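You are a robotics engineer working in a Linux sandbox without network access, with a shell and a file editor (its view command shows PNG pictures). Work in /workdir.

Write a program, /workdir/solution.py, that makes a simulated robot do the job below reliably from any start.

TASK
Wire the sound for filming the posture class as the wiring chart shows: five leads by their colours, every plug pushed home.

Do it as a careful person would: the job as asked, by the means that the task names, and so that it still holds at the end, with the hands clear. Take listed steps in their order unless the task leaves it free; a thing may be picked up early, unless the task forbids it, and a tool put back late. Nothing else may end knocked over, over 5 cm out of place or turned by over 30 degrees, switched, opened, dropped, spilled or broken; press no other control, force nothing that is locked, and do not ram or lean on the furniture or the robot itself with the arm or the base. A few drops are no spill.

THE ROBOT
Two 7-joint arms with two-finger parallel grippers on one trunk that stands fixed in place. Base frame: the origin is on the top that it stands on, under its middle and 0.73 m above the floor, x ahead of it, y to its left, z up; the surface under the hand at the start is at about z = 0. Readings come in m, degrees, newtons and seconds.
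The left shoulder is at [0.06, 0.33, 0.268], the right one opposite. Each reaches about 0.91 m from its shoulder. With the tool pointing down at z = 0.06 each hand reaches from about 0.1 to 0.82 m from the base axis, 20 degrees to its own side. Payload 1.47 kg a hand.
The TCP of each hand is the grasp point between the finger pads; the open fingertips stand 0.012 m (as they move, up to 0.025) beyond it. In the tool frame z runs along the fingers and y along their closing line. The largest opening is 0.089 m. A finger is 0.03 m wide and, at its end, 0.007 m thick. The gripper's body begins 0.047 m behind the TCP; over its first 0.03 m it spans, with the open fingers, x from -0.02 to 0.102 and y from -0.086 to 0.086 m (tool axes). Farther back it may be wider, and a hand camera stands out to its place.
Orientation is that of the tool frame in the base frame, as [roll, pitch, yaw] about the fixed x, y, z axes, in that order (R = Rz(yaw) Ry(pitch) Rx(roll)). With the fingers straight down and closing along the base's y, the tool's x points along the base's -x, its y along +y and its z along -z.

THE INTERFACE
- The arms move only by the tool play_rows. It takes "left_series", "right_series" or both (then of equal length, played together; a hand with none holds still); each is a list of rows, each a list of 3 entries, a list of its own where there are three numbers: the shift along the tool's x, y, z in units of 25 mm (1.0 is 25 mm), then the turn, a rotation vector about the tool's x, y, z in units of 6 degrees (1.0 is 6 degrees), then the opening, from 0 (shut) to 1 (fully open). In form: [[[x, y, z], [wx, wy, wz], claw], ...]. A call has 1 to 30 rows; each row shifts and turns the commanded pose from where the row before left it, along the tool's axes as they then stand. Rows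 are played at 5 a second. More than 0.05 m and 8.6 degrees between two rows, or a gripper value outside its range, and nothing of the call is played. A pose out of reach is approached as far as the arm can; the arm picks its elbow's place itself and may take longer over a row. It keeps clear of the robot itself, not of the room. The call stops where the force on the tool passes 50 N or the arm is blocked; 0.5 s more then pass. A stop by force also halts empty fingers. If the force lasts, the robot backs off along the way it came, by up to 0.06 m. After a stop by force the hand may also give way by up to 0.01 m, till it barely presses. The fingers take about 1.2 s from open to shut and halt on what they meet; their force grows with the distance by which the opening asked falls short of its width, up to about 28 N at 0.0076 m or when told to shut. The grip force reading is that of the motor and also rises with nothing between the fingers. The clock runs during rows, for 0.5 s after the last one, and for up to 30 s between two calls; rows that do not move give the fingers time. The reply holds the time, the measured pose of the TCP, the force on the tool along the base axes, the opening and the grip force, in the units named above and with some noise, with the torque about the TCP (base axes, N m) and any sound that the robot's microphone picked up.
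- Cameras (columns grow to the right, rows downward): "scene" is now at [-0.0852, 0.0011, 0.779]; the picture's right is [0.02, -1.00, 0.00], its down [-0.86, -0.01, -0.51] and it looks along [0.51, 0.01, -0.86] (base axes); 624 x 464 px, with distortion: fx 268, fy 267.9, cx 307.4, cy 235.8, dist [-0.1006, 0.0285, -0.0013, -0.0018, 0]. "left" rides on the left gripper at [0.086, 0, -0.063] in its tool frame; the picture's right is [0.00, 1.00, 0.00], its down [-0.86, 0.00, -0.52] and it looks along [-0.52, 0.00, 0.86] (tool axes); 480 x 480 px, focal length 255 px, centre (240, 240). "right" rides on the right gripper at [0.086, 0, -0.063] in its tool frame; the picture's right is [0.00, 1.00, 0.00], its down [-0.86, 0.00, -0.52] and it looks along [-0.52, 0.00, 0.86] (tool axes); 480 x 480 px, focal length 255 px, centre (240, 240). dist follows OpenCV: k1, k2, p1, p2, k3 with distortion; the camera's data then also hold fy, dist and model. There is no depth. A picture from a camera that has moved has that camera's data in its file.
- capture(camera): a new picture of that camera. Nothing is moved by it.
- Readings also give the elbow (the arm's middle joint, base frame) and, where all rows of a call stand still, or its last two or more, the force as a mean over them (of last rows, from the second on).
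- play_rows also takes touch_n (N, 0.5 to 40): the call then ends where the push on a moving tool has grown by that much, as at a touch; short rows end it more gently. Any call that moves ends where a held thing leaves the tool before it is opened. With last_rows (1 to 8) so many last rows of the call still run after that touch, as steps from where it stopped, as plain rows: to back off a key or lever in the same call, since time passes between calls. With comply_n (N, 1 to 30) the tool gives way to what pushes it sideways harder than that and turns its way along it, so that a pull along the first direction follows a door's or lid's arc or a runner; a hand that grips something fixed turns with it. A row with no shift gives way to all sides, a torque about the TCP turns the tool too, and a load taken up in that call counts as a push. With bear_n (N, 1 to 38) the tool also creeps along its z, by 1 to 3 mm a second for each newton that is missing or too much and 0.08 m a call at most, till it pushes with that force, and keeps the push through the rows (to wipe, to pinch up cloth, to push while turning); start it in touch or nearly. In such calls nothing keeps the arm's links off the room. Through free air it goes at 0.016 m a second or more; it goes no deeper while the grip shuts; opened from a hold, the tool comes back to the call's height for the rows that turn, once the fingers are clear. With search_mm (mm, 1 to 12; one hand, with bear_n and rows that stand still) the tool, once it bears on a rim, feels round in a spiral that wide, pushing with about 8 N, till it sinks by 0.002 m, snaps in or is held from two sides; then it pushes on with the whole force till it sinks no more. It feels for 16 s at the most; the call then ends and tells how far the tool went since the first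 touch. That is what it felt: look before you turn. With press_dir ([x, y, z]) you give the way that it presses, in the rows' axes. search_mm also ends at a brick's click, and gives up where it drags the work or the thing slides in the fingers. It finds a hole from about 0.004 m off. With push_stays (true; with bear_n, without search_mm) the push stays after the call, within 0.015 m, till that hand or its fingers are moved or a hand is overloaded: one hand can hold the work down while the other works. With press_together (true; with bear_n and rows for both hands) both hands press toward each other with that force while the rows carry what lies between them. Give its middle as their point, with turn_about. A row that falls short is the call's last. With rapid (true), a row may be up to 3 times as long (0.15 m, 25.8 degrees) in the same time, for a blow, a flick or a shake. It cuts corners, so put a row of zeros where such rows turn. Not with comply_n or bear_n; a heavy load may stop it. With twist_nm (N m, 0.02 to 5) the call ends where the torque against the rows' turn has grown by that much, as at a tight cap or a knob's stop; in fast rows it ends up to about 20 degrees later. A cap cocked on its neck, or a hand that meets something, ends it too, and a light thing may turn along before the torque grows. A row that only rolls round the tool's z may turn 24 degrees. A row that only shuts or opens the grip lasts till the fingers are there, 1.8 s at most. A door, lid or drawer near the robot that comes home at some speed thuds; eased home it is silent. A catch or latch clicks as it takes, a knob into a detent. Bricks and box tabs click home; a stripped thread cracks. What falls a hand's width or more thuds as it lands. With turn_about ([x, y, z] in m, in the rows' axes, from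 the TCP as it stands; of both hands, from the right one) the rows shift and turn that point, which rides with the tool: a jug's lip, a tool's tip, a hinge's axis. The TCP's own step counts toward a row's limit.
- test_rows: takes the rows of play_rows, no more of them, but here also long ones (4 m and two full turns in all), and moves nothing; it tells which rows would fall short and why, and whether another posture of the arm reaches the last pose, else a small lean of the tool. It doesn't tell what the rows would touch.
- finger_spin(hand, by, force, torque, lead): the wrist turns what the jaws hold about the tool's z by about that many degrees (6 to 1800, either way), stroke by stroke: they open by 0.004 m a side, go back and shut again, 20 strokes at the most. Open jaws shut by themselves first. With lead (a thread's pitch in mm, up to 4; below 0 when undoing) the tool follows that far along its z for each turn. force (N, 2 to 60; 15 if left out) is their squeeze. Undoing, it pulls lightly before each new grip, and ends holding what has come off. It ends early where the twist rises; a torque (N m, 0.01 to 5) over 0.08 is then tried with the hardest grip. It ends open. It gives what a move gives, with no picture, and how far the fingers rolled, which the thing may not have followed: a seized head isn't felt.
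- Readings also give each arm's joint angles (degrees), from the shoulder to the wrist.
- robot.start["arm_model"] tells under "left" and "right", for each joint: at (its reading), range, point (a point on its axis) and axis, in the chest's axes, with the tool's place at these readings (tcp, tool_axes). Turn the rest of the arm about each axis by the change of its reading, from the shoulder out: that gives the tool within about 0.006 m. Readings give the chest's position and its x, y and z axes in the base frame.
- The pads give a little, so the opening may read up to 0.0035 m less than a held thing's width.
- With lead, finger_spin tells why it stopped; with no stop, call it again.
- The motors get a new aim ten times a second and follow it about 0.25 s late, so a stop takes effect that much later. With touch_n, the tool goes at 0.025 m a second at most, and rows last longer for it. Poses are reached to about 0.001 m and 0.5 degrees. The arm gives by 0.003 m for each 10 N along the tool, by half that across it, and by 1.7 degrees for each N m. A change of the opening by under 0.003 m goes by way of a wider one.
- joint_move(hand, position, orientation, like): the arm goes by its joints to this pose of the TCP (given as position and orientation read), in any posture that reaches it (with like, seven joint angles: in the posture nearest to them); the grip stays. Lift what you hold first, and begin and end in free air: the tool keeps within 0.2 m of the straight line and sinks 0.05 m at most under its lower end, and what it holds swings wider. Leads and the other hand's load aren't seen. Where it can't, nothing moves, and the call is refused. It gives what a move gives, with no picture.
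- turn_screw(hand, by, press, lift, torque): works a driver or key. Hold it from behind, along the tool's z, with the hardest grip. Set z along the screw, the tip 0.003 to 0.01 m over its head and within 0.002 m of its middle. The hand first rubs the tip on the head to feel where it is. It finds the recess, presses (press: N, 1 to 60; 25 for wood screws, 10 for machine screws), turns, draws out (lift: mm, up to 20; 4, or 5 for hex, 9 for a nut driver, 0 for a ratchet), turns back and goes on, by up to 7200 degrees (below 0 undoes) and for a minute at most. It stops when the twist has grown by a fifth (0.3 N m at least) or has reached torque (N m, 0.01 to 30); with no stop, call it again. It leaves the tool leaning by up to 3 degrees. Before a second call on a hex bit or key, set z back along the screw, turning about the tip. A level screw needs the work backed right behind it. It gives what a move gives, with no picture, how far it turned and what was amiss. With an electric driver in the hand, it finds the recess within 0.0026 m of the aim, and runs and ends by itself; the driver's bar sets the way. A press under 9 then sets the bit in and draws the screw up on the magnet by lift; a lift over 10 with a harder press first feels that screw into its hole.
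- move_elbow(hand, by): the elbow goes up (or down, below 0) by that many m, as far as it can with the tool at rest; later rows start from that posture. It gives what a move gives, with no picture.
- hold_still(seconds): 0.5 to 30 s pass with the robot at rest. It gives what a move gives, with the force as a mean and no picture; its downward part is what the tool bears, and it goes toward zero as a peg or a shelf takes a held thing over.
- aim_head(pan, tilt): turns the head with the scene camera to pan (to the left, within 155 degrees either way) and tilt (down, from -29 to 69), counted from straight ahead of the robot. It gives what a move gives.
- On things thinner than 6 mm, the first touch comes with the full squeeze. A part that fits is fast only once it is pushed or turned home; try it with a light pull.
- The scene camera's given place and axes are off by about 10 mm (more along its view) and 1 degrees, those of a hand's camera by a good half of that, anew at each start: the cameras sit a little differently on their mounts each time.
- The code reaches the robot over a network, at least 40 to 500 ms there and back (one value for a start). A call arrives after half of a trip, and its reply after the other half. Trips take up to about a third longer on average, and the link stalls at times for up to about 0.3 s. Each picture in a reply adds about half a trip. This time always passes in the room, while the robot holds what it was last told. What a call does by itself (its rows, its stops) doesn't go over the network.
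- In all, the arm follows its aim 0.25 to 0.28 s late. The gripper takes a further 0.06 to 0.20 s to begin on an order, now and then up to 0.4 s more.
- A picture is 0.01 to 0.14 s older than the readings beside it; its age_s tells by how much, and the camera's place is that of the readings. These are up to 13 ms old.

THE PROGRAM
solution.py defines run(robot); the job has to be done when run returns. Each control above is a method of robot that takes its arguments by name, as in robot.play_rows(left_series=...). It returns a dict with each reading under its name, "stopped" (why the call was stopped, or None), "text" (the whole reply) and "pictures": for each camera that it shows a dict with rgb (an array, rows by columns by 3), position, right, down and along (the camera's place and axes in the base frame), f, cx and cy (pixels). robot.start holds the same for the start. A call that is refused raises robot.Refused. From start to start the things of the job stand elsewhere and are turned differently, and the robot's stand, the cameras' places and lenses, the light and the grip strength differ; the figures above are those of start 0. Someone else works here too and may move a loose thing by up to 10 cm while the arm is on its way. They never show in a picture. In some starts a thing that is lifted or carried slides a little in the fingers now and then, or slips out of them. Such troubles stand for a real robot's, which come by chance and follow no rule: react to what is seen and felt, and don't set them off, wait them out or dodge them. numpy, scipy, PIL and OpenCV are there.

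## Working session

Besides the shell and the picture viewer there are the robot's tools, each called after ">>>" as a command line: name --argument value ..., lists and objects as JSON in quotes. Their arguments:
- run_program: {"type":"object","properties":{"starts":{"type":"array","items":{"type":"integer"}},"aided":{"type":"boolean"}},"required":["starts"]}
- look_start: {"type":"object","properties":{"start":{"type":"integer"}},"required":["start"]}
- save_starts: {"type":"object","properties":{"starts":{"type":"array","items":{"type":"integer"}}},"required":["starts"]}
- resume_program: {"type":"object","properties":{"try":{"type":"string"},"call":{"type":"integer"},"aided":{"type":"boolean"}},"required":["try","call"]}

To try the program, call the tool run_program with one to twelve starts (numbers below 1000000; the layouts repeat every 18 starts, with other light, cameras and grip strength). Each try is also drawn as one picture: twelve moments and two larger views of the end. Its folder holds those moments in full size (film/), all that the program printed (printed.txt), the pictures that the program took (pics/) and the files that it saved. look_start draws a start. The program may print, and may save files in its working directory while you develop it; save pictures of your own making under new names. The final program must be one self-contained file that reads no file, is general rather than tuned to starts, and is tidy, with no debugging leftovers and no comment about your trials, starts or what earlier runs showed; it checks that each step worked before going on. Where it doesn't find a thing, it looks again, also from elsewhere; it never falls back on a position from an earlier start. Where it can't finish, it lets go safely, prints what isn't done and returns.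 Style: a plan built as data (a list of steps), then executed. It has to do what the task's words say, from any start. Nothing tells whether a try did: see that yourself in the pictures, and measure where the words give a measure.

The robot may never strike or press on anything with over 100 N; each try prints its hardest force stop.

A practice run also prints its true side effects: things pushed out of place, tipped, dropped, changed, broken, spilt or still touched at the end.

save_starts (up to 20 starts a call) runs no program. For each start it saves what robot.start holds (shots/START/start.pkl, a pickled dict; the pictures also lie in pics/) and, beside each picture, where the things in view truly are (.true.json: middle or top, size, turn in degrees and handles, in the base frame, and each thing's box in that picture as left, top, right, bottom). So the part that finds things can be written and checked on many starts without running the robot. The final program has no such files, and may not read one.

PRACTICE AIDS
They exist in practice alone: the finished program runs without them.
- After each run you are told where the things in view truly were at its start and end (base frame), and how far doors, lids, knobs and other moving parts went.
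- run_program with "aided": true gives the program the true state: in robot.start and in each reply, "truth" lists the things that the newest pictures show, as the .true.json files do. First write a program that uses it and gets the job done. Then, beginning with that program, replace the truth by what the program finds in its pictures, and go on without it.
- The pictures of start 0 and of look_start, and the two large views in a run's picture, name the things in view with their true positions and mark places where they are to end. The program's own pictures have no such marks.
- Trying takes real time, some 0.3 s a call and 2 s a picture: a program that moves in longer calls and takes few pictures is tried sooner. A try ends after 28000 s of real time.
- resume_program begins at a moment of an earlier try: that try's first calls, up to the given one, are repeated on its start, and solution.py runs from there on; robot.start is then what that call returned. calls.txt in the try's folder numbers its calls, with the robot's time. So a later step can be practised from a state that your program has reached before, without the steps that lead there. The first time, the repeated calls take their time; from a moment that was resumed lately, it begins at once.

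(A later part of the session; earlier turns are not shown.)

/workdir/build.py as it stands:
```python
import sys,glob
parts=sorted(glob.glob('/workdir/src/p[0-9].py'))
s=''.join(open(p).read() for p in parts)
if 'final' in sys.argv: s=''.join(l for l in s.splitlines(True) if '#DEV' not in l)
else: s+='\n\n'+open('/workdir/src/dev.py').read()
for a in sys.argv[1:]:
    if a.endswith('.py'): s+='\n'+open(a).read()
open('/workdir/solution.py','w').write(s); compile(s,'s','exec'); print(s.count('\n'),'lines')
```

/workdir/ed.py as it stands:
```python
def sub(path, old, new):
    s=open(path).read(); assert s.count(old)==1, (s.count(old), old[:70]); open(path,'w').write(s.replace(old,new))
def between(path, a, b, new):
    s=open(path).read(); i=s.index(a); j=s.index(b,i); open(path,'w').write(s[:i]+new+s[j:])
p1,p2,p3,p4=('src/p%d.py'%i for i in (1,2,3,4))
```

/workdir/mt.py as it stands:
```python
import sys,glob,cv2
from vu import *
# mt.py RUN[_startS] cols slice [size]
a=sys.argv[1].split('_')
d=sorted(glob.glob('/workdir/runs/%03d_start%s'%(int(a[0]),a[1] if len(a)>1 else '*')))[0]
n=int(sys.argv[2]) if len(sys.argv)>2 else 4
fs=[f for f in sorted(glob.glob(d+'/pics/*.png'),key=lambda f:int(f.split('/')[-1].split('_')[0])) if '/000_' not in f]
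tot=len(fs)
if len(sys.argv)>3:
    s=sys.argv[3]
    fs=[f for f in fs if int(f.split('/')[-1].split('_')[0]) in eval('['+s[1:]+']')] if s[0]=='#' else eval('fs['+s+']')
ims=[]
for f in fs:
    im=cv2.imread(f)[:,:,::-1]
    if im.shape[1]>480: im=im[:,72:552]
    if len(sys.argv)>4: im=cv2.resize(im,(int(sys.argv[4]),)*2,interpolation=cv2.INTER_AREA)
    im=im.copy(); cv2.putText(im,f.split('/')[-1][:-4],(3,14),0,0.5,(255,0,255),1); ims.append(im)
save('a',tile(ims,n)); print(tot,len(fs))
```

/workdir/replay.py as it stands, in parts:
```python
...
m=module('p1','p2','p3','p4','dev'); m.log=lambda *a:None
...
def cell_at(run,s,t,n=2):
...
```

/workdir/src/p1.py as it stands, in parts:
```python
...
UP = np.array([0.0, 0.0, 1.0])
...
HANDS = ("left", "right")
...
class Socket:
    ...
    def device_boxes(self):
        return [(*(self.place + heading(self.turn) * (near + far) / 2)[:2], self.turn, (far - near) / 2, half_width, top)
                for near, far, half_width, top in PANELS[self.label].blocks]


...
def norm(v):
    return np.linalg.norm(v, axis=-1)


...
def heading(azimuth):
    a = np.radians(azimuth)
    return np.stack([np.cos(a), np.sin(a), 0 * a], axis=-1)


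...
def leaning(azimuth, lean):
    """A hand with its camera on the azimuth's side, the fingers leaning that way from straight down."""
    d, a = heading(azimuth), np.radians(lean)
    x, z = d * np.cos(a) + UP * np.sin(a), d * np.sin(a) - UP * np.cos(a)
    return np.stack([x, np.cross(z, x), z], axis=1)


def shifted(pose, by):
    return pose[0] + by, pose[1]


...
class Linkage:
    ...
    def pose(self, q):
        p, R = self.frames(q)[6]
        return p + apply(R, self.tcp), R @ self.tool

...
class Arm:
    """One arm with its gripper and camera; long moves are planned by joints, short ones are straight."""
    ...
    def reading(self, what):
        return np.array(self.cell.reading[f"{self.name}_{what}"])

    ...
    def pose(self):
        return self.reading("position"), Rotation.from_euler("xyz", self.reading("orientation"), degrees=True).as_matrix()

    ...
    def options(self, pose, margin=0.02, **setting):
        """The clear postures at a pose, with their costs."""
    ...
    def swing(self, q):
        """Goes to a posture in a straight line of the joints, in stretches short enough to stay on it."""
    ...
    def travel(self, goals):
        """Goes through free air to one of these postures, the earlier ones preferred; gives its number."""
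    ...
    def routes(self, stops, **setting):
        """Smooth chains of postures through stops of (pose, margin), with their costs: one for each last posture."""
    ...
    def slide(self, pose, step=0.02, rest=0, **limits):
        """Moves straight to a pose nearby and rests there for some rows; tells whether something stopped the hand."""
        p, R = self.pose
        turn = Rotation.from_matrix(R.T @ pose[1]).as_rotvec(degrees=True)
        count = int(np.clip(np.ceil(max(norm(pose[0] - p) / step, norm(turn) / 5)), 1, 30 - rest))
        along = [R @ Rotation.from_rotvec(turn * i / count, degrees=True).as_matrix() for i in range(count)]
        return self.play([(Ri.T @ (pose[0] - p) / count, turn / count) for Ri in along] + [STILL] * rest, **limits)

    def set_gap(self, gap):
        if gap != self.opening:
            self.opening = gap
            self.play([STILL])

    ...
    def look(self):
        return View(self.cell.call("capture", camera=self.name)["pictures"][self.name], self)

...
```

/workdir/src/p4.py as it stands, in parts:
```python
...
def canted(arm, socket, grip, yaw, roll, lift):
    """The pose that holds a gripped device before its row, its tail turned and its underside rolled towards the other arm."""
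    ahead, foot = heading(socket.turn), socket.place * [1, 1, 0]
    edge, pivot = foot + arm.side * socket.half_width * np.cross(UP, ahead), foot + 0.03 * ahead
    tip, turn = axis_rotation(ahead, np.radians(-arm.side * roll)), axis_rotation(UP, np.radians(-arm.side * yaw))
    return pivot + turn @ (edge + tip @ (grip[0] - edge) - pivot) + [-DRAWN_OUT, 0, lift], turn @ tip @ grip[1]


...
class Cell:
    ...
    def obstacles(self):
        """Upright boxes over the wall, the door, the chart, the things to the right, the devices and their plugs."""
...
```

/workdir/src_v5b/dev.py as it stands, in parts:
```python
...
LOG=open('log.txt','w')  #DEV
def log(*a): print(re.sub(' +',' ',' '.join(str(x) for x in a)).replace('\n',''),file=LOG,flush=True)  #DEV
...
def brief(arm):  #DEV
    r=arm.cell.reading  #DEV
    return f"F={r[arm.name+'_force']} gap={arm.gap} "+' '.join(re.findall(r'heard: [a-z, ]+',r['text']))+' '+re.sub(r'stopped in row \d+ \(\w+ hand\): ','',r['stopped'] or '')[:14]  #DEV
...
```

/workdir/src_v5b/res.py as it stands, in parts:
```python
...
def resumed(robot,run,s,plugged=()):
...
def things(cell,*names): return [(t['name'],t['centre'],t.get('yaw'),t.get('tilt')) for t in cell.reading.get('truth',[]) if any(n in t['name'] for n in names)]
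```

```bash
cd /workdir && cp v/cell23_6.pkl v/cell40_60.pkl && cp v/cell23_16.pkl v/cell40_52.pkl && cat > src/x_a.py <<'E'
def run(robot):
    global DRAWN_OUT
    s=60 if robot.start['right_gripper_force']>10 else 52
    cell=resumed(robot,40,s); socket=cell.sockets['CLIP OUT' if s==60 else 'CAM IN']; col='purple' if s==60 else 'green'
    H,P=(cell.arms[h] for h in (HANDS if s==60 else HANDS[::-1]))
    def show(x): print(x,brief(P),brief(H),things(cell,col+' plug','receiver' if s==60 else 'video'))
    gap=2*socket.half_width+.008; obs=cell.obstacles(); own=socket.device_boxes(); rest=[b for b in obs if b not in own]; cell.obstacles=lambda:rest
    grip=np.r_[(socket.place-.006*heading(socket.turn))[:2],.033],leaning(socket.turn+180,-3)
    DRAWN_OUT=.1; by=np.array([0,-H.side*.12,0])
    def at(y,r,l,e=1): return shifted(canted(H,socket,grip,y,r,l),by*e)
    poses=[shifted(grip,UP*.1),shifted(grip,UP*.03),shifted(at(0,0,.03,0),[.02,0,0]),at(10,0,.03),at(20,20,.03),at(20,40,.03),at(20,58,.03),at(20,58,0)]
    print([len(H.options(p,-np.inf,gap=gap-.008,other_at=Arm.PARKED)[0]) for p in poses])
    ch,co=H.routes([(p,-np.inf) for p in poses],gap=gap-.008,other_at=Arm.PARKED); print(co.round(1)); ch=ch[co.argmin()]; print(ch.round())
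    H.set_gap(gap); H.travel([ch[0]]); H.slide(grip,touch_n=5); H.set_gap(0.); show('gripped')
    H.slide(poses[1],step=.01)
    far,R=P.pose
    H.slide(poses[2],step=.01)
    P.slide((far+[0,-H.side*.06,0],R),touch_n=3)
    for q in ch[3:7]: H.swing(q)
    show('rolled'); H.slide(poses[7],step=.002,touch_n=5); show('down'); print(((H.pose[0]-poses[7][0])*1000).round()); H.look()
    away=np.array([0,-H.side,0.]); P.slide(shifted(P.pose,away*.15),step=.005,touch_n=4); show('taut'); print(P.pose[0],P.joints)
    p0=P.pose; h0=H.pose[0]; last=0
    for d in np.arange(.005,.09,.005):
        P.slide(shifted(p0,away*d),step=.002,rest=2); f=norm(P.reading('force')); show(round(d*1000)); print('    ',((H.pose[0]-h0)*1000).round(),H.reading('torque'))
        if f>41 or cell.reading['stopped']: break
    H.look()
    P.slide(shifted(P.pose,-away*.04),step=.004); show('slack'); H.look()
E
python3 build.py src/res.py src/x_a.py && cat > t43.py <<'E'
from t38 import *
import numpy as np
for s in (6,16):
    t0=[float(l.split()[-1]) for l in open(f'runs/023_start{s}/log.txt') if l.startswith('==')][0]
    cell=cell_at(23,s,t0); socket=cell.sockets['CLIP OUT' if s==6 else 'CAM IN']; H=cell.arms['left' if s==6 else 'right']
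    gap=2*socket.half_width+.008; obs=cell.obstacles(); own=socket.device_boxes(); rest=[b for b in obs if b not in own]; cell.obstacles=lambda:rest
    grip=np.r_[(socket.place-.006*m.heading(socket.turn))[:2],.033],m.leaning(socket.turn+180,-3)
    m.DRAWN_OUT=.1; by=np.array([0,-H.side*.12,0]); shifted=m.shifted; UP=m.UP
    def at(y,r,l,e=1): return shifted(m.canted(H,socket,grip,y,r,l),by*e)
    poses=[shifted(grip,UP*.1),shifted(grip,UP*.03),shifted(at(0,0,.03,0),[.02,0,0]),at(10,0,.03),at(20,20,.03),at(20,40,.03),at(20,58,.03),at(20,58,0)]
    print([len(H.options(p,-np.inf,gap=gap-.008,other_at=m.Arm.PARKED)[0]) for p in poses])
    ch,co=H.routes([(p,-np.inf) for p in poses],gap=gap-.008,other_at=m.Arm.PARKED); print(co.round(1))
    if len(co): print(ch[co.argmin()].round())
E
python3 t43.py | tail -24
```

```text
1995 lines
[41, 42, 24, 41, 32, 29, 23, 30]
[7.7 7.8]
[[  88.  -47.  -63.  153.  -50.   61. -118.]
 [  98.  -42.  -81.  155.  -62.   50. -112.]
 [  85.  -49.  -67.  169.  -62.   53. -106.]
 [ 118.  -33.  -74.  158.  -54.   43. -100.]
 [ 100.  -53.  -82.  165.  -61.   38. -124.]
 [  88.  -72.  -97.  167.  -60.   40. -145.]
 [  77.  -87. -111.  163.  -55.   48. -163.]
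 [  78.  -91. -117.  160.  -62.   49. -163.]]
[45, 48, 38, 40, 42, 52, 54, 57]
[5.9 6.5 5.6 5.8 7.2 5.9 6.  6.1 6.3 6.4 6.5 6.7 6.8 7.  7.2 7.3 7.5 7.4 7.4 8.4 8.  7.6 7.7 7.1 7.3]
[[-54. -44.  69. 148.  49.  59. 155.]
 [-63. -37.  86. 151.  56.  44. 152.]
 [-38. -46.  72. 165.  61.  49. 155.]
 [-31. -45.  81. 156.  62.  50. 164.]
 [-29. -25.  61. 159.  62.  48. 137.]
 [-32.  -9.  46. 156.  60.  56. 122.]
 [-30.   9.  30. 150.  55.  65. 113.]
 [-29.  15.  29. 149.  55.  60. 110.]]
```

>>> resume_program --try "040_start60" --call 87 --aided true

```text
start 60: the program ran to its end; ended at 200 s after 37 calls; force stops 0; side effects: sd receiver tipped; sd receiver is still touched; sd purple lead b is still touched; picture: runs/041_start60/film.png
truly, at the start (base frame, m): red lead middle [0.238, -0.01, 0.003]; red plug middle [0.237, 0.292, 0.007], turned 1.0 degrees; red plug middle [0.237, -0.312, 0.007], turned 179.0 degrees; yellow lead middle [0.14, -0.069, 0.003]; yellow plug middle [0.109, 0.168, 0.006], turned 23.0 degrees; yellow plug middle [0.171, -0.306, 0.006], turned 15.0 degrees; green lead middle [0.3, -0.099, 0.004]; green plug middle [0.3, 0.125, 0.006], turned -8.0 degrees; green plug middle [0.31, -0.322, 0.006], turned 179.0 degrees; blue lead middle [0.203, -0.08, 0.003]; blue plug middle [0.204, 0.134, 0.006], turned 178.0 degrees; blue plug middle [0.204, -0.294, 0.006], turned 3.0 degrees; purple lead middle [0.327, 0.048, 0.004]; purple plug middle [0.385, 0.308, 0.008], turned -61.0 degrees; purple plug middle [0.274, -0.213, 0.008], turned 0.0 degrees; video camera middle [0.396, -0.235, 0.058], turned -90.0 degrees
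truly, at the end (base frame, m): red lead middle [0.236, -0.01, 0.003]; red plug middle [0.238, 0.292, 0.008], turned 159.0 degrees; red plug middle [0.238, -0.312, 0.008], turned 41.0 degrees; yellow lead middle [0.14, -0.069, 0.003]; yellow plug middle [0.109, 0.168, 0.006], turned 23.0 degrees; yellow plug middle [0.171, -0.306, 0.006], turned 15.0 degrees; green lead middle [0.28, -0.117, 0.005]; green plug middle [0.292, 0.106, 0.006], turned 173.0 degrees; green plug middle [0.298, -0.339, 0.006], turned 10.0 degrees; blue lead middle [0.203, -0.08, 0.003]; blue plug middle [0.204, 0.134, 0.006], turned 178.0 degrees; blue plug middle [0.204, -0.294, 0.006], turned 3.0 degrees; purple lead middle [0.277, -0.093, 0.01]; purple plug middle [0.289, 0.147, 0.007], turned -9.0 degrees; purple plug middle [0.277, -0.346, 0.022], turned -25.0 degrees; clip microphone receiver middle [0.311, 0.14, 0.071], turned -110.0 degrees
.021], -26.0, 86), ('clip microphone receiver', [0.311, 0.14, 0.071], -110.0, 58)]
     [0. 1. 0.] [ 0.11  0.08 -0.01]
50 F=[-0.9, 0.0, -0.5] gap=0.0072   F=[-0.3, -0.1, -4.2] gap=0.07   [('purple plug', [0.294, 0.165, 0.007], -11.0, 90), ('purple plug', [0.276, -0.352, 0.021], -22.0, 87), ('clip microphone receiver', [0.311, 0.14, 0.071], -110.0, 58)]
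     [0. 1. 0.] [0.12 0.13 0.03]
55 F=[-0.5, 0.3, 0.5] gap=0.0072   F=[0.8, -0.2, -3.9] gap=0.07   [('purple plug', [0.292, 0.16, 0.007], -11.0, 90), ('purple plug', [0.276, -0.356, 0.022], -24.0, 87), ('clip microphone receiver', [0.311, 0.14, 0.071], -110.0, 58)]
     [0. 1. 0.] [0.12 0.07 0.02]
60 F=[0.2, 0.1, -0.7] gap=0.0072   F=[0.1, -0.6, -4.3] gap=0.07   [('purple plug', [0.291, 0.156, 0.007], -10.0, 90), ('purple plug', [0.277, -0.362, 0.021], -26.0, 86), ('clip microphone receiver', [0.311, 0.14, 0.071], -110.0, 57)]
     [0. 1. 0.] [ 0.11  0.11 -0.05]
65 F=[0.1, -0.2, -0.5] gap=0.0072   F=[1.1, 0.0, -3.9] gap=0.07   [('purple plug', [0.289, 0.147, 0.007], -10.0, 90), ('purple plug', [0.276, -0.367, 0.02], -22.0, 87), ('clip microphone receiver', [0.311, 0.14, 0.071], -110.0, 57)]
     [0. 1. 0.] [ 0.1   0.07 -0.01]
70 F=[0.5, -0.9, -0.8] gap=0.0072   F=[0.9, -0.2, -5.0] gap=0.07   [('purple plug', [0.289, 0.147, 0.007], -10.0, 90), ('purple plug', [0.277, -0.372, 0.022], -24.0, 87), ('clip microphone receiver', [0.311, 0.14, 0.071], -110.0, 57)]
     [0. 1. 0.] [ 0.12  0.09 -0.02]
75 F=[0.3, 0.3, 0.3] gap=0.0072   F=[-0.1, -0.1, -3.6] gap=0.07   [('purple plug', [0.289, 0.147, 0.007], -10.0, 90), ('purple plug', [0.276, -0.377, 0.021], -24.0, 87), ('clip microphone receiver', [0.311, 0.14, 0.071], -110.0, 57)]
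     [0. 1. 0.] [0.13 0.12 0.  ]
80 F=[-0.5, 0.8, -1.0] gap=0.0072   F=[0.0, -0.8, -3.5] gap=0.07   [('purple plug', [0.289, 0.147, 0.007], -10.0, 90), ('purple plug', [0.275, -0.382, 0.021], -23.0, 87), ('clip microphone receiver', [0.311, 0.14, 0.071], -110.0, 57)]
     [0. 1. 0.] [0.07 0.1  0.01]
85 F=[0.7, 1.0, -0.5] gap=0.0072   F=[0.7, -0.8, -3.7] gap=0.07   [('purple plug', [0.289, 0.147, 0.007], -9.0, 90), ('purple plug', [0.277, -0.386, 0.021], -25.0, 87), ('clip microphone receiver', [0.311, 0.14, 0.071], -110.0, 57)]
     [0. 1. 0.] [0.1  0.13 0.02]
slack F=[-0.1, 0.3, 0.1] gap=0.0072   F=[0.7, 0.4, -4.1] gap=0.07   [('purple plug', [0.289, 0.147, 0.007], -9.0, 90), ('purple plug', [0.277, -0.346, 0.022], -25.0, 87), ('clip microphone receiver', [0.311, 0.14, 0.071], -110.0, 57)]
```

```bash
cd /workdir; cut -c1-260 runs/041_start60/printed.txt | sed "s/'purple plug', //g; s/'clip microphone receiver', //" | sed -n 11,36p; python3 mt.py 041_start60 3 2>&1 | tail -1; ls runs/041_start60/pics | grep png
```

```text
gripped F=[-0.5, 1.8, -0.3] gap=0.007   F=[0.2, 1.0, -0.2] gap=0.07   [([0.386, 0.309, 0.008], 153.0, 91), ([0.275, -0.215, 0.022], -7.0, 90), ([0.392, 0.202, 0.058], -90.0, 1)]
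rolled F=[-0.2, 0.9, 0.0] gap=0.007   F=[-0.5, 0.0, -4.8] gap=0.07   [([0.298, 0.189, 0.008], -51.0, 82), ([0.275, -0.225, 0.023], -7.0, 90), ([0.312, 0.139, 0.086], -109.0, 58)]
down F=[-0.6, 0.4, -0.1] gap=0.007  the force on t F=[0.0, 0.2, -4.2] gap=0.07  the force on t [([0.298, 0.191, 0.008], -17.0, 90), ([0.275, -0.225, 0.023], -7.0, 90), ([0.312, 0.14, 0.07], -109.0, 58)]
[-0.  0. 14.]
taut F=[-1.0, 2.5, 0.4] gap=0.007  the force on t F=[0.8, -2.5, -4.0] gap=0.07  the force on t [([0.3, 0.189, 0.008], -18.0, 90), ([0.276, -0.302, 0.023], -7.0, 90), ([0.311, 0.139, 0.071], -109.0, 58)]
[ 0.2797 -0.2614  0.0407] [ 21.9 -24.1  -6.4 176.9  -6.4  27.2 -64.1]
5 F=[-0.6, 6.3, 1.1] gap=0.007   F=[0.2, -5.5, -5.1] gap=0.07   [([0.299, 0.189, 0.008], -18.0, 90), ([0.276, -0.306, 0.023], -8.0, 90), ([0.311, 0.138, 0.071], -109.0, 58)]
     [-0. -1. -0.] [0.2  0.07 0.11]
10 F=[-1.9, 13.0, 1.8] gap=0.007   F=[0.6, -12.3, -6.0] gap=0.07   [([0.298, 0.186, 0.008], -18.0, 90), ([0.277, -0.311, 0.023], -9.0, 90), ([0.31, 0.136, 0.071], -109.0, 57)]
     [-1. -4.  0.] [0.31 0.07 0.23]
15 F=[-2.2, 19.7, 2.6] gap=0.007   F=[2.0, -19.0, -5.6] gap=0.07   [([0.297, 0.184, 0.008], -19.0, 90), ([0.277, -0.315, 0.023], -8.0, 90), ([0.308, 0.133, 0.071], -109.0, 57)]
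     [-3. -6.  0.] [0.37 0.06 0.4 ]
20 F=[-1.8, 26.2, 3.4] gap=0.007   F=[2.7, -26.1, -8.4] gap=0.07   [([0.296, 0.18, 0.008], -18.0, 90), ([0.275, -0.321, 0.023], -14.0, 89), ([0.307, 0.13, 0.072], -109.0, 58)]
     [-4. -9.  1.] [ 0.42 -0.01  0.6 ]
25 F=[-0.2, -0.2, 0.0] gap=0.0078   F=[0.3, 0.8, -5.1] gap=0.07   [([0.297, 0.18, 0.008], -15.0, 90), ([0.275, -0.334, 0.02], -20.0, 87), ([0.311, 0.14, 0.071], -110.0, 58)]
     [0. 1. 0.] [0.12 0.11 0.03]
30 F=[0.6, -0.6, -0.7] gap=0.0078   F=[-0.3, 0.6, -3.9] gap=0.07   [([0.297, 0.18, 0.008], -15.0, 90), ([0.276, -0.33, 0.021], -22.0, 87), ([0.311, 0.14, 0.071], -110.0, 58)]
     [0. 1. 0.] [ 0.14  0.12 -0.01]
35 F=[1.1, 1.0, -1.1] gap=0.0078   F=[-0.6, 0.8, -3.9] gap=0.07   [([0.296, 0.177, 0.008], -13.0, 90), ([0.277, -0.337, 0.021], -26.0, 86), ([0.311, 0.14, 0.071], -110.0, 58)]
     [0. 1. 0.] [0.04 0.11 0.  ]
40 F=[0.3, -0.5, 0.0] gap=0.0072   F=[-0.3, -1.0, -3.8] gap=0.07   [([0.295, 0.174, 0.008], -12.0, 90), ([0.276, -0.342, 0.021], -24.0, 87), ([0.311, 0.14, 0.071], -110.0, 58)]
     [0. 1. 0.] [ 0.14  0.09 -0.04]
45 F=[-1.1, 1.6, 0.5] gap=0.0072   F=[0.2, -0.5, -3.4] gap=0.07   [([0.295, 0.171, 0.007], -12.0, 90), ([0.276, -0.346, 0.021], -26.0, 86), ([0.311, 0.14, 0.071], -110.0, 58)]
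     [0. 1. 0.] [ 0.11  0.08 -0.01]
50 F=[-0.9, 0.0, -0.5] gap=0.0072   F=[-0.3, -0.1, -4.2] gap=0.07   [([0.294, 0.165, 0.007], -11.0, 90), ([0.276, -0.352, 0.021], -22.0, 87), ([0.311, 0.14, 0.071], -110.0, 58)]
     [0. 1. 0.] [0.12 0.13 0.03]
IndexError: list index out of range
127_left.png
149_left.png
152_left.png
```

View /workdir/runs/041_start60/film.png

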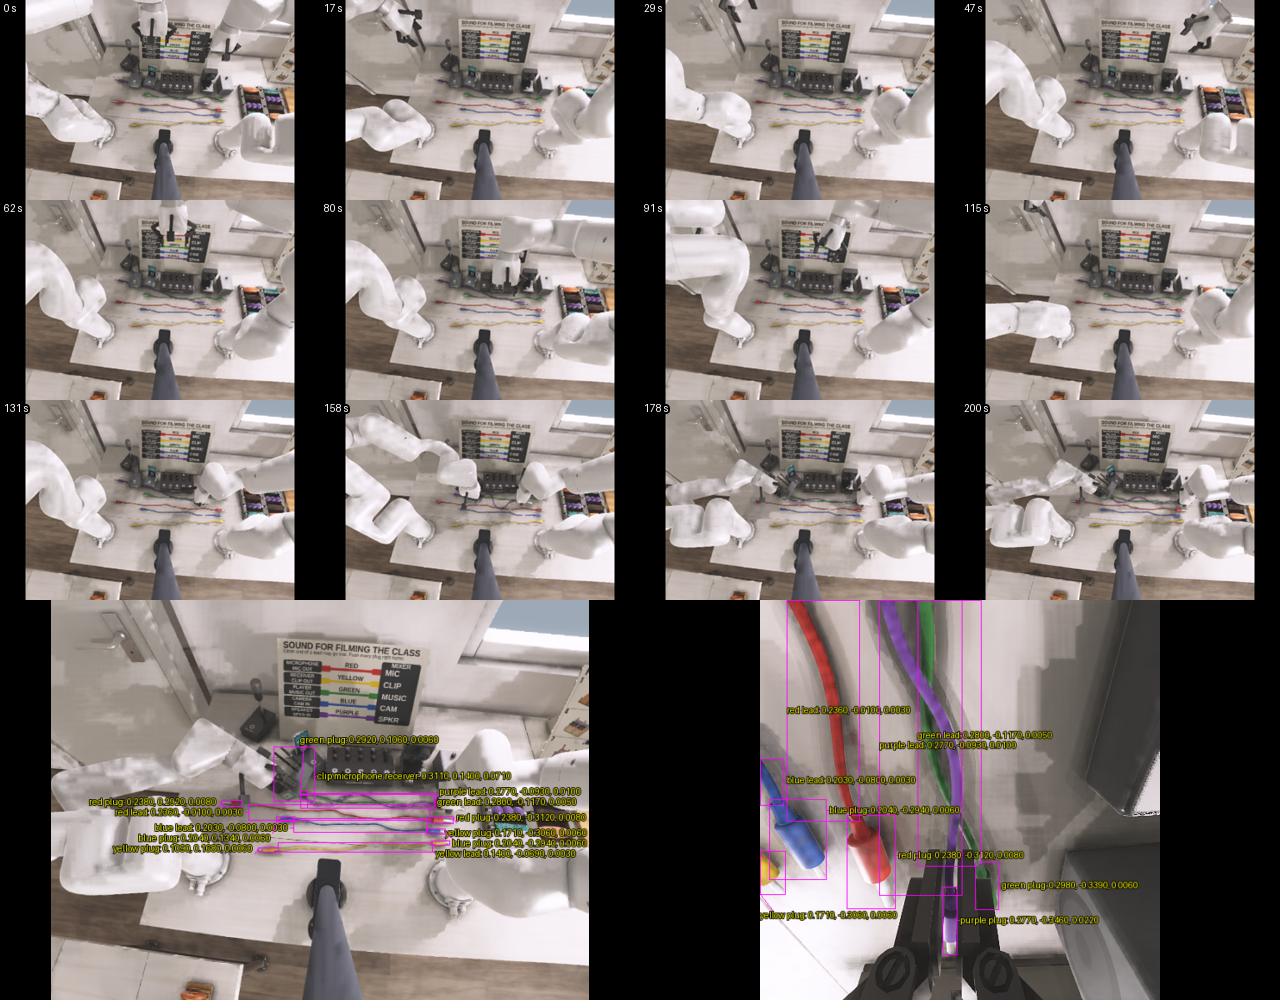

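>>> resume_program --try "040_start52" --call 62 --aided true

```text
start 52: the program ran to its end; ended at 206 s after 36 calls; force stops 1, the hardest at 243 N; side effects: sd camera tipped; sd speaker tipped; sd green lead a is still touched; sd green lead is still touched; picture: runs/042_start52/film.png
truly, at the start (base frame, m): red lead middle [0.243, -0.057, 0.003]; red plug middle [0.277, 0.243, 0.007], turned -5.0 degrees; red plug middle [0.206, -0.357, 0.007], turned 172.0 degrees; yellow lead middle [0.2, 0.076, 0.003]; yellow plug middle [0.186, 0.314, 0.006], turned 5.0 degrees; yellow plug middle [0.214, -0.162, 0.006], turned -165.0 degrees; green lead middle [0.377, -0.092, 0.003]; green plug middle [0.357, 0.131, 0.006], turned 6.0 degrees; green plug middle [0.396, -0.315, 0.007], turned -139.0 degrees; blue lead middle [0.223, -0.111, 0.004]; blue plug middle [0.35, -0.054, 0.006], turned 57.0 degrees; blue plug middle [0.161, -0.303, 0.006], turned -12.0 degrees; purple lead middle [0.32, -0.028, 0.003]; purple plug middle [0.326, 0.239, 0.007], turned 178.0 degrees; purple plug middle [0.316, -0.295, 0.007], turned 0.0 degrees; video camera middle [0.435, -0.225, 0.059], turned -86.0 degrees
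truly, at the end (base frame, m): red lead middle [0.243, -0.057, 0.003]; red plug middle [0.277, 0.243, 0.007], turned -5.0 degrees; yellow lead middle [0.2, 0.076, 0.003]; yellow plug middle [0.187, 0.315, 0.006], turned 6.0 degrees; yellow plug middle [0.214, -0.162, 0.006], turned -164.0 degrees; green lead middle [0.374, 0.156, 0.006]; green plug middle [0.357, 0.378, 0.019], turned 4.0 degrees; green plug middle [0.381, -0.067, 0.006], turned -179.0 degrees; blue lead middle [0.223, -0.111, 0.004]; blue plug middle [0.351, -0.052, 0.006], turned 55.0 degrees; blue plug middle [0.161, -0.303, 0.006], turned -12.0 degrees; purple lead middle [0.32, -0.028, 0.003]; purple plug middle [0.324, 0.239, 0.008], turned 50.0 degrees; purple plug middle [0.315, -0.295, 0.008], turned 161.0 degrees; desk microphone middle [0.437, 0.333, 0.093], turned -82.0 degrees; sound mixer middle [0.446, -0.058, 0.03], turned -89.0 degrees
reen plug', [0.358, 0.364, 0.02], 5.0, 90), ('green plug', [0.38, -0.084, 0.006], -177.0, 90)]
     [0. 0. 0.] [-0.01  0.01  0.03]
35 F=[-0.6, -0.2, -0.5] gap=0.0069   F=[-0.3, 0.5, 0.4] gap=0.0   [('green plug', [0.358, 0.371, 0.019], 5.0, 90), ('green plug', [0.38, -0.077, 0.006], -177.0, 90)]
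     [0. 0. 0.] [0.02 0.   0.04]
40 F=[-2.1, -1.9, 0.1] gap=0.0069   F=[0.4, 0.3, -0.2] gap=0.0   [('green plug', [0.357, 0.373, 0.02], 5.0, 90), ('green plug', [0.38, -0.075, 0.006], -177.0, 90)]
     [0. 0. 0.] [ 0.01 -0.03  0.01]
45 F=[-3.4, -2.2, 1.4] gap=0.0069   F=[1.0, -0.5, -0.1] gap=0.0   [('green plug', [0.357, 0.379, 0.02], 5.0, 90), ('green plug', [0.38, -0.069, 0.006], -177.0, 90)]
     [0. 0. 0.] [0.01 0.02 0.  ]
50 F=[-0.6, 0.0, -0.9] gap=0.0069   F=[-0.2, -0.3, -0.1] gap=0.0   [('green plug', [0.358, 0.385, 0.02], 5.0, 90), ('green plug', [0.38, -0.063, 0.006], -177.0, 90)]
     [0. 0. 0.] [-0.01 -0.01  0.02]
55 F=[0.1, 0.3, -0.2] gap=0.0069   F=[-0.3, -0.2, 0.4] gap=0.0   [('green plug', [0.357, 0.389, 0.019], 4.0, 89), ('green plug', [0.38, -0.059, 0.006], -177.0, 90)]
     [0. 0. 0.] [0.02 0.01 0.  ]
60 F=[-1.5, -1.4, 1.0] gap=0.0069   F=[1.1, -0.6, 0.2] gap=0.0   [('green plug', [0.357, 0.393, 0.019], 5.0, 90), ('green plug', [0.38, -0.055, 0.006], -177.0, 90)]
     [0. 0. 0.] [-0.01  0.   -0.02]
65 F=[0.2, 1.4, 0.4] gap=0.0069   F=[0.1, -0.2, 0.3] gap=0.0   [('green plug', [0.358, 0.4, 0.019], 4.0, 89), ('green plug', [0.38, -0.048, 0.006], -177.0, 90)]
     [0. 0. 0.] [-0.02  0.01 -0.02]
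70 F=[-0.1, -0.2, 0.3] gap=0.0069   F=[-0.8, -0.6, -0.4] gap=0.0   [('green plug', [0.357, 0.404, 0.02], 5.0, 90), ('green plug', [0.379, -0.044, 0.006], -177.0, 90)]
     [0. 0. 0.] [-0.02 -0.02  0.04]
75 F=[0.2, 0.5, -0.2] gap=0.0069   F=[0.5, 0.2, -0.1] gap=0.0   [('green plug', [0.359, 0.408, 0.02], 4.0, 89), ('green plug', [0.379, -0.039, 0.006], -177.0, 90)]
     [0. 0. 0.] [ 0.02  0.05 -0.01]
80 F=[-0.3, -0.5, -0.1] gap=0.0069   F=[-0.2, 0.0, -0.1] gap=0.0   [('green plug', [0.357, 0.414, 0.02], 5.0, 90), ('green plug', [0.379, -0.033, 0.006], -177.0, 90)]
     [ 0. -0.  0.] [ 0.01  0.02 -0.03]
85 F=[-0.4, 0.2, 0.1] gap=0.0069   F=[-0.4, 0.0, 0.7] gap=0.0   [('green plug', [0.357, 0.419, 0.019], 4.0, 89), ('green plug', [0.379, -0.029, 0.006], -177.0, 90)]
     [0. 0. 0.] [0.04 0.03 0.03]
slack F=[0.3, 0.8, 0.2] gap=0.0069   F=[0.3, 0.4, -0.1] gap=0.0   [('green plug', [0.357, 0.378, 0.019], 4.0, 89), ('green plug', [0.381, -0.067, 0.006], -179.0, 90)]
```

```bash
cd /workdir; cut -c1-260 runs/042_start52/printed.txt | sed "s/'green plug', //g; s/'video camera', //" | sed -n 3,22p; cut -c1-200 runs/042_start52/log.txt; tail -38 runs/042_start52/calls.txt | head -18 | tr '\n' ';'
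```

```text
 7.4 8.4 8.  7.6 7.7 7.1 7.3]
[[-54. -44.  69. 148.  49.  59. 155.]
 [-63. -36.  86. 151.  56.  44. 152.]
 [-38. -46.  72. 165.  61.  49. 155.]
 [-31. -45.  81. 156.  62.  50. 164.]
 [-29. -25.  61. 159.  62.  48. 137.]
 [-32.  -9.  46. 156.  60.  56. 122.]
 [-30.   9.  30. 150.  55.  65. 113.]
 [-29.  16.  29. 149.  55.  60. 110.]]
gripped F=[0.2, -0.3, -0.9] gap=0.0069   F=[1.6, 0.7, -0.4] gap=0.0709   [([0.356, 0.133, 0.021], 6.0, 90), ([0.392, -0.314, 0.007], 175.0, 95), ([0.434, -0.225, 0.058], -86.0, 1)]
rolled F=[0.0, -0.9, -0.3] gap=0.0069   F=[0.0, 0.1, 0.5] gap=0.0   [([0.356, 0.191, 0.021], 6.0, 90), ([0.397, -0.255, 0.006], -172.0, 90)]
down F=[0.9, 0.1, 0.5] gap=0.0069   F=[-0.5, -0.3, 1.1] gap=0.0   [([0.355, 0.191, 0.021], 6.0, 90), ([0.397, -0.255, 0.006], -172.0, 90)]
[-0.  0.  1.]
taut F=[1.1, -1.1, -0.1] gap=0.0069  the force on t F=[-0.4, -0.5, 0.7] gap=0.0  the force on t [([0.357, 0.334, 0.02], 6.0, 90), ([0.382, -0.112, 0.006], -178.0, 90)]
[0.3605 0.3    0.0392] [-23.4  -8.9  31.7 163.2  11.6  24.5 -87.3]
5 F=[-1.6, -2.6, 0.1] gap=0.0069   F=[-0.8, -0.1, -0.3] gap=0.0   [([0.357, 0.339, 0.02], 6.0, 90), ([0.381, -0.109, 0.006], -177.0, 90)]
     [0. 0. 0.] [-0.03  0.   -0.01]
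10 F=[-4.9, -3.2, 4.8] gap=0.0069   F=[-0.3, 0.3, 0.1] gap=0.0   [([0.357, 0.344, 0.019], 6.0, 90), ([0.381, -0.104, 0.006], -177.0, 90)]
     [0. 0. 0.] [ 0.02  0.01 -0.02]
15 F=[-2.1, -1.8, -1.3] gap=0.0069   F=[0.2, -0.3, -0.4] gap=0.0   [([0.357, 0.35, 0.02], 5.0, 90), ([0.381, -0.098, 0.006], -177.0, 90)]
STOP 140.9 play_rows stopped in row 3 (right hand): the force on the tool passed its limit at 243 N (the readings are from after the stop); the commanded pose is now the measured one
MOVED desk microphone t 178.2 total [3. 7. 0.] -8.0
61 119.2 s play_rows;62 120.9 s play_rows;63 122.4 s hold_still;64 123.8 s play_rows;65 128.0 s joint_move;66 132.1 s joint_move;67 137.2 s play_rows;68 139.4 s play_rows;69 140.9 s play_rows;70 144.3 s play_rows;71 148.5 s play_rows;72 150.7 s joint_move;73 153.1 s joint_move;74 154.7 s joint_move;75 156.2 s joint_move;76 160.3 s play_rows;77 160.8 s capture;78 168.1 s play_rows;
```

View /workdir/runs/042_start52/film.png

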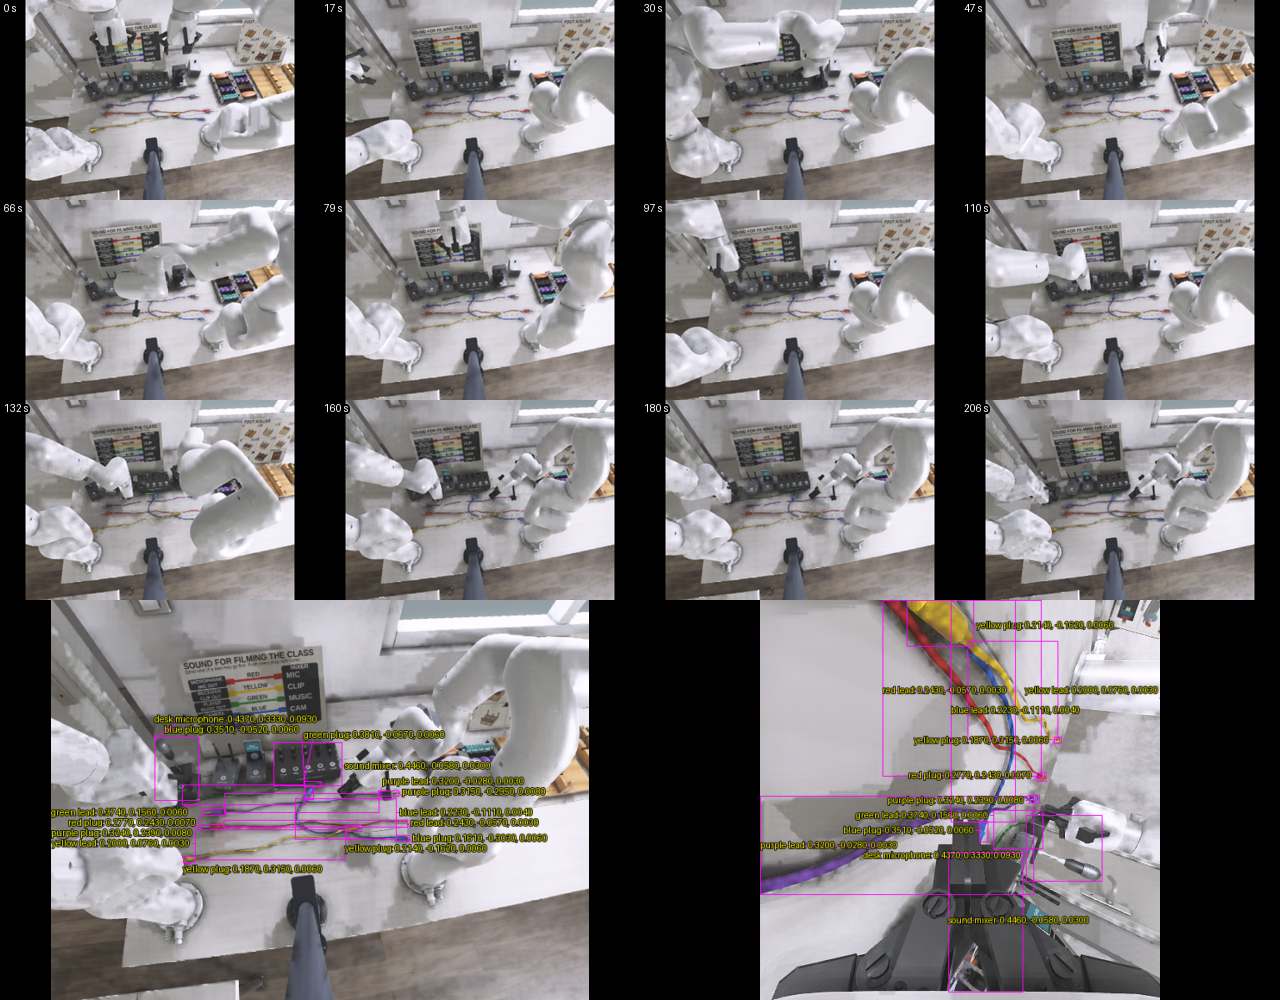

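```bash
cd /workdir
python3 - <<'E'
from ed import *
sub('src/x_a.py',"    H.slide(poses[1],step=.01)\n","""    print(((H.pose[0]-grip[0])*1000).round(1)); H.look()
    for z in (.003,.006,.01,.014,.018,.022,.026,.03):
        if H.slide(shifted(grip,UP*z),step=.002,rest=2,touch_n=12): show('STOP'); H.look(); return
        show(z)
    H.look()
""")
sub('src/x_a.py',"P.slide((far+[0,-H.side*.06,0],R),touch_n=3)","P.slide((np.r_[.29,far[1]-H.side*.05,far[2]],R),touch_n=3)")
sub('src/x_a.py',"if f>41 or cell.reading['stopped']: break","if f>41 or cell.reading['stopped'] or H.gap<.05: break")
sub('src/x_a.py',"show(round(d*1000)); print('    ',((H.pose[0]-h0)*1000).round(),H.reading('torque'))","show(str(round(d*1000))+str(((H.pose[0]-h0)*1000).round()))")
sub('src/x_a.py',"def show(x): print(x,brief(P),brief(H),things(cell,col+' plug','receiver' if s==60 else 'video'))","def show(x): print(x,brief(P),brief(H),[t[1:] for t in things(cell,col+' plug','receiver' if s==60 else 'video')],file=LOG,flush=True)")
E
python3 build.py src/res.py src/x_a.py
```

```text
1999 lines
```

>>> resume_program --try "040_start52" --call 62 --aided true

```text
start 52: the program crashed; ended at 162 s after 19 calls; force stops 1, the hardest at 50 N; side effects: sd camera is still touched; sd green lead a is still touched; sd green lead is still touched; picture: runs/043_start52/film.png
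truly, at the start (base frame, m): red lead middle [0.243, -0.057, 0.003]; red plug middle [0.277, 0.243, 0.007], turned -5.0 degrees; red plug middle [0.206, -0.357, 0.007], turned 172.0 degrees; yellow lead middle [0.2, 0.076, 0.003]; yellow plug middle [0.186, 0.314, 0.006], turned 5.0 degrees; yellow plug middle [0.214, -0.162, 0.006], turned -165.0 degrees; green lead middle [0.377, -0.092, 0.003]; green plug middle [0.357, 0.131, 0.006], turned 6.0 degrees; green plug middle [0.396, -0.315, 0.007], turned -139.0 degrees; blue lead middle [0.223, -0.111, 0.004]; blue plug middle [0.35, -0.054, 0.006], turned 57.0 degrees; blue plug middle [0.161, -0.303, 0.006], turned -12.0 degrees; purple lead middle [0.32, -0.028, 0.003]; purple plug middle [0.326, 0.239, 0.007], turned 178.0 degrees; purple plug middle [0.316, -0.295, 0.007], turned 0.0 degrees; video camera middle [0.435, -0.225, 0.059], turned -86.0 degrees
truly, at the end (base frame, m): red lead middle [0.243, -0.057, 0.003]; red plug middle [0.277, 0.243, 0.007], turned -5.0 degrees; yellow lead middle [0.2, 0.076, 0.003]; yellow plug middle [0.186, 0.314, 0.006], turned 5.0 degrees; yellow plug middle [0.214, -0.162, 0.006], turned -167.0 degrees; green lead middle [0.33, -0.071, 0.023]; green plug middle [0.349, 0.135, 0.02], turned 5.0 degrees; green plug middle [0.322, -0.271, 0.014], turned -116.0 degrees; blue lead middle [0.225, -0.111, 0.004]; blue plug middle [0.359, -0.045, 0.006], turned 67.0 degrees; purple lead middle [0.319, -0.028, 0.003]; purple plug middle [0.324, 0.239, 0.008], turned 5.0 degrees; purple plug middle [0.309, -0.295, 0.007], turned 177.0 degrees; video camera middle [0.365, -0.184, 0.074], turned -83.0 degrees; music player middle [0.456, 0.102, 0.054], turned -92.0 degrees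; clip microphone receiver middle [0.446, 0.197, 0.057], turned -101.0 degrees
[45, 48, 38, 40, 42, 52, 54, 57]
[5.9 6.5 5.6 5.8 7.2 5.9 6.  6.1 6.3 6.4 6.5 6.7 6.8 7.  7.2 7.3 7.5 7.4
 7.4 8.4 8.  7.6 7.7 7.1 7.3]
[[-54. -44.  69. 148.  49.  59. 155.]
 [-63. -36.  86. 151.  56.  44. 152.]
 [-38. -46.  72. 165.  61.  49. 155.]
 [-31. -45.  81. 156.  62.  50. 164.]
 [-29. -25.  61. 159.  62.  48. 137.]
 [-32.  -9.  46. 156.  60.  56. 122.]
 [-30.   9.  30. 150.  55.  65. 113.]
 [-29.  16.  29. 149.  55.  60. 110.]]
[0.5 0.8 0.1]
Traceback (most recent call last):
  File "solution.py", line 1991, in run
    for q in ch[3:7]: H.swing(q)
                      ~~~~~~~^^^
  File "solution.py", line 417, in swing
    self.joint_move(goal)
    ~~~~~~~~~~~~~~~^^^^^^
  File "solution.py", line 407, in joint_move
    raise Setback(f"the {self.name} arm was stopped on its way: {reply['stopped']}")
<run_path>.Setback: the right arm was stopped on its way: stopped (right hand): the force on the tool passed its limit at 50 N (the readings are from after the stop); the commanded pose is now the measured one
```

```bash
cd /workdir; cut -c1-260 runs/043_start52/log.txt; tail -9 runs/043_start52/calls.txt | tr '\n' ';'; python3 mt.py 043_start52 2 2>&1 | tail -1
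```

```text
gripped F=[0.7, -0.3, 0.0] gap=0.0069   F=[1.6, -0.7, -0.4] gap=0.0709   [([0.356, 0.133, 0.021], 6.0, 90), ([0.393, -0.314, 0.006], -177.0, 90), ([0.434, -0.225, 0.058], -87.0, 1)]
0.003 F=[-0.8, -0.6, 0.3] gap=0.0069   F=[1.0, 1.1, -5.7] gap=0.0703   [([0.356, 0.133, 0.021], 6.0, 90), ([0.394, -0.315, 0.006], -172.0, 89), ([0.434, -0.224, 0.059], -86.0, 2)]
0.006 F=[-0.6, -1.9, 0.5] gap=0.0069   F=[0.7, 1.0, -4.8] gap=0.0703   [([0.357, 0.132, 0.021], 6.0, 90), ([0.391, -0.316, 0.006], -176.0, 90), ([0.435, -0.224, 0.062], -85.0, 5)]
0.01 F=[0.5, -1.5, -0.1] gap=0.0069   F=[-0.1, 2.4, -8.1] gap=0.0703   [([0.356, 0.132, 0.021], 6.0, 90), ([0.391, -0.316, 0.007], -169.0, 88), ([0.436, -0.224, 0.064], -85.0, 6)]
MOVED video camera t 147.5 total [ 3. 2. 12.] 1.0
0.014 F=[0.4, -1.5, 1.4] gap=0.0069   F=[0.3, 1.4, -7.9] gap=0.0703   [([0.356, 0.133, 0.021], 6.0, 90), ([0.391, -0.314, 0.008], -148.0, 78), ([0.437, -0.223, 0.071], -85.0, 7)]
0.018 F=[0.6, -0.7, 0.1] gap=0.0069   F=[0.3, 0.8, -8.8] gap=0.0701   [([0.356, 0.133, 0.021], 6.0, 90), ([0.39, -0.314, 0.008], -148.0, 80), ([0.441, -0.224, 0.067], -85.0, 12)]
0.022 F=[-0.3, 0.0, -0.1] gap=0.0069   F=[-0.1, 0.7, -8.5] gap=0.0701   [([0.356, 0.133, 0.021], 6.0, 90), ([0.389, -0.312, 0.009], -139.0, 75), ([0.441, -0.224, 0.073], -85.0, 12)]
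0.026 F=[0.1, -1.9, 0.2] gap=0.0069   F=[2.2, 0.1, -9.6] gap=0.0701   [([0.356, 0.132, 0.021], 6.0, 90), ([0.388, -0.313, 0.009], -135.0, 72), ([0.441, -0.224, 0.075], -85.0, 13)]
MOVED video camera t 154.8 total [ 7. 1. 22.] 1.0
0.03 F=[0.5, -1.3, -0.1] gap=0.0069   F=[0.1, 1.8, -9.2] gap=0.0701   [([0.356, 0.133, 0.021], 6.0, 90), ([0.388, -0.311, 0.011], -125.0, 67), ([0.441, -0.224, 0.081], -85.0, 13)]
MOVED video camera t 158.5 total [-72. 2. 21.] 1.0
MOVED video camera t 161.7 total [-69. 41. 15.] 3.0
STOP 161.7 joint_move stopped (right hand): the force on the tool passed its limit at 50 N (the readings are from after the stop); the commanded pose is now the measured one
73 147.5 s play_rows;74 149.1 s play_rows;75 151.1 s play_rows;76 152.9 s play_rows;77 154.8 s play_rows;78 155.4 s capture;79 158.5 s play_rows;80 160.2 s play_rows;81 161.7 s joint_move;IndexError: list index out of range
```

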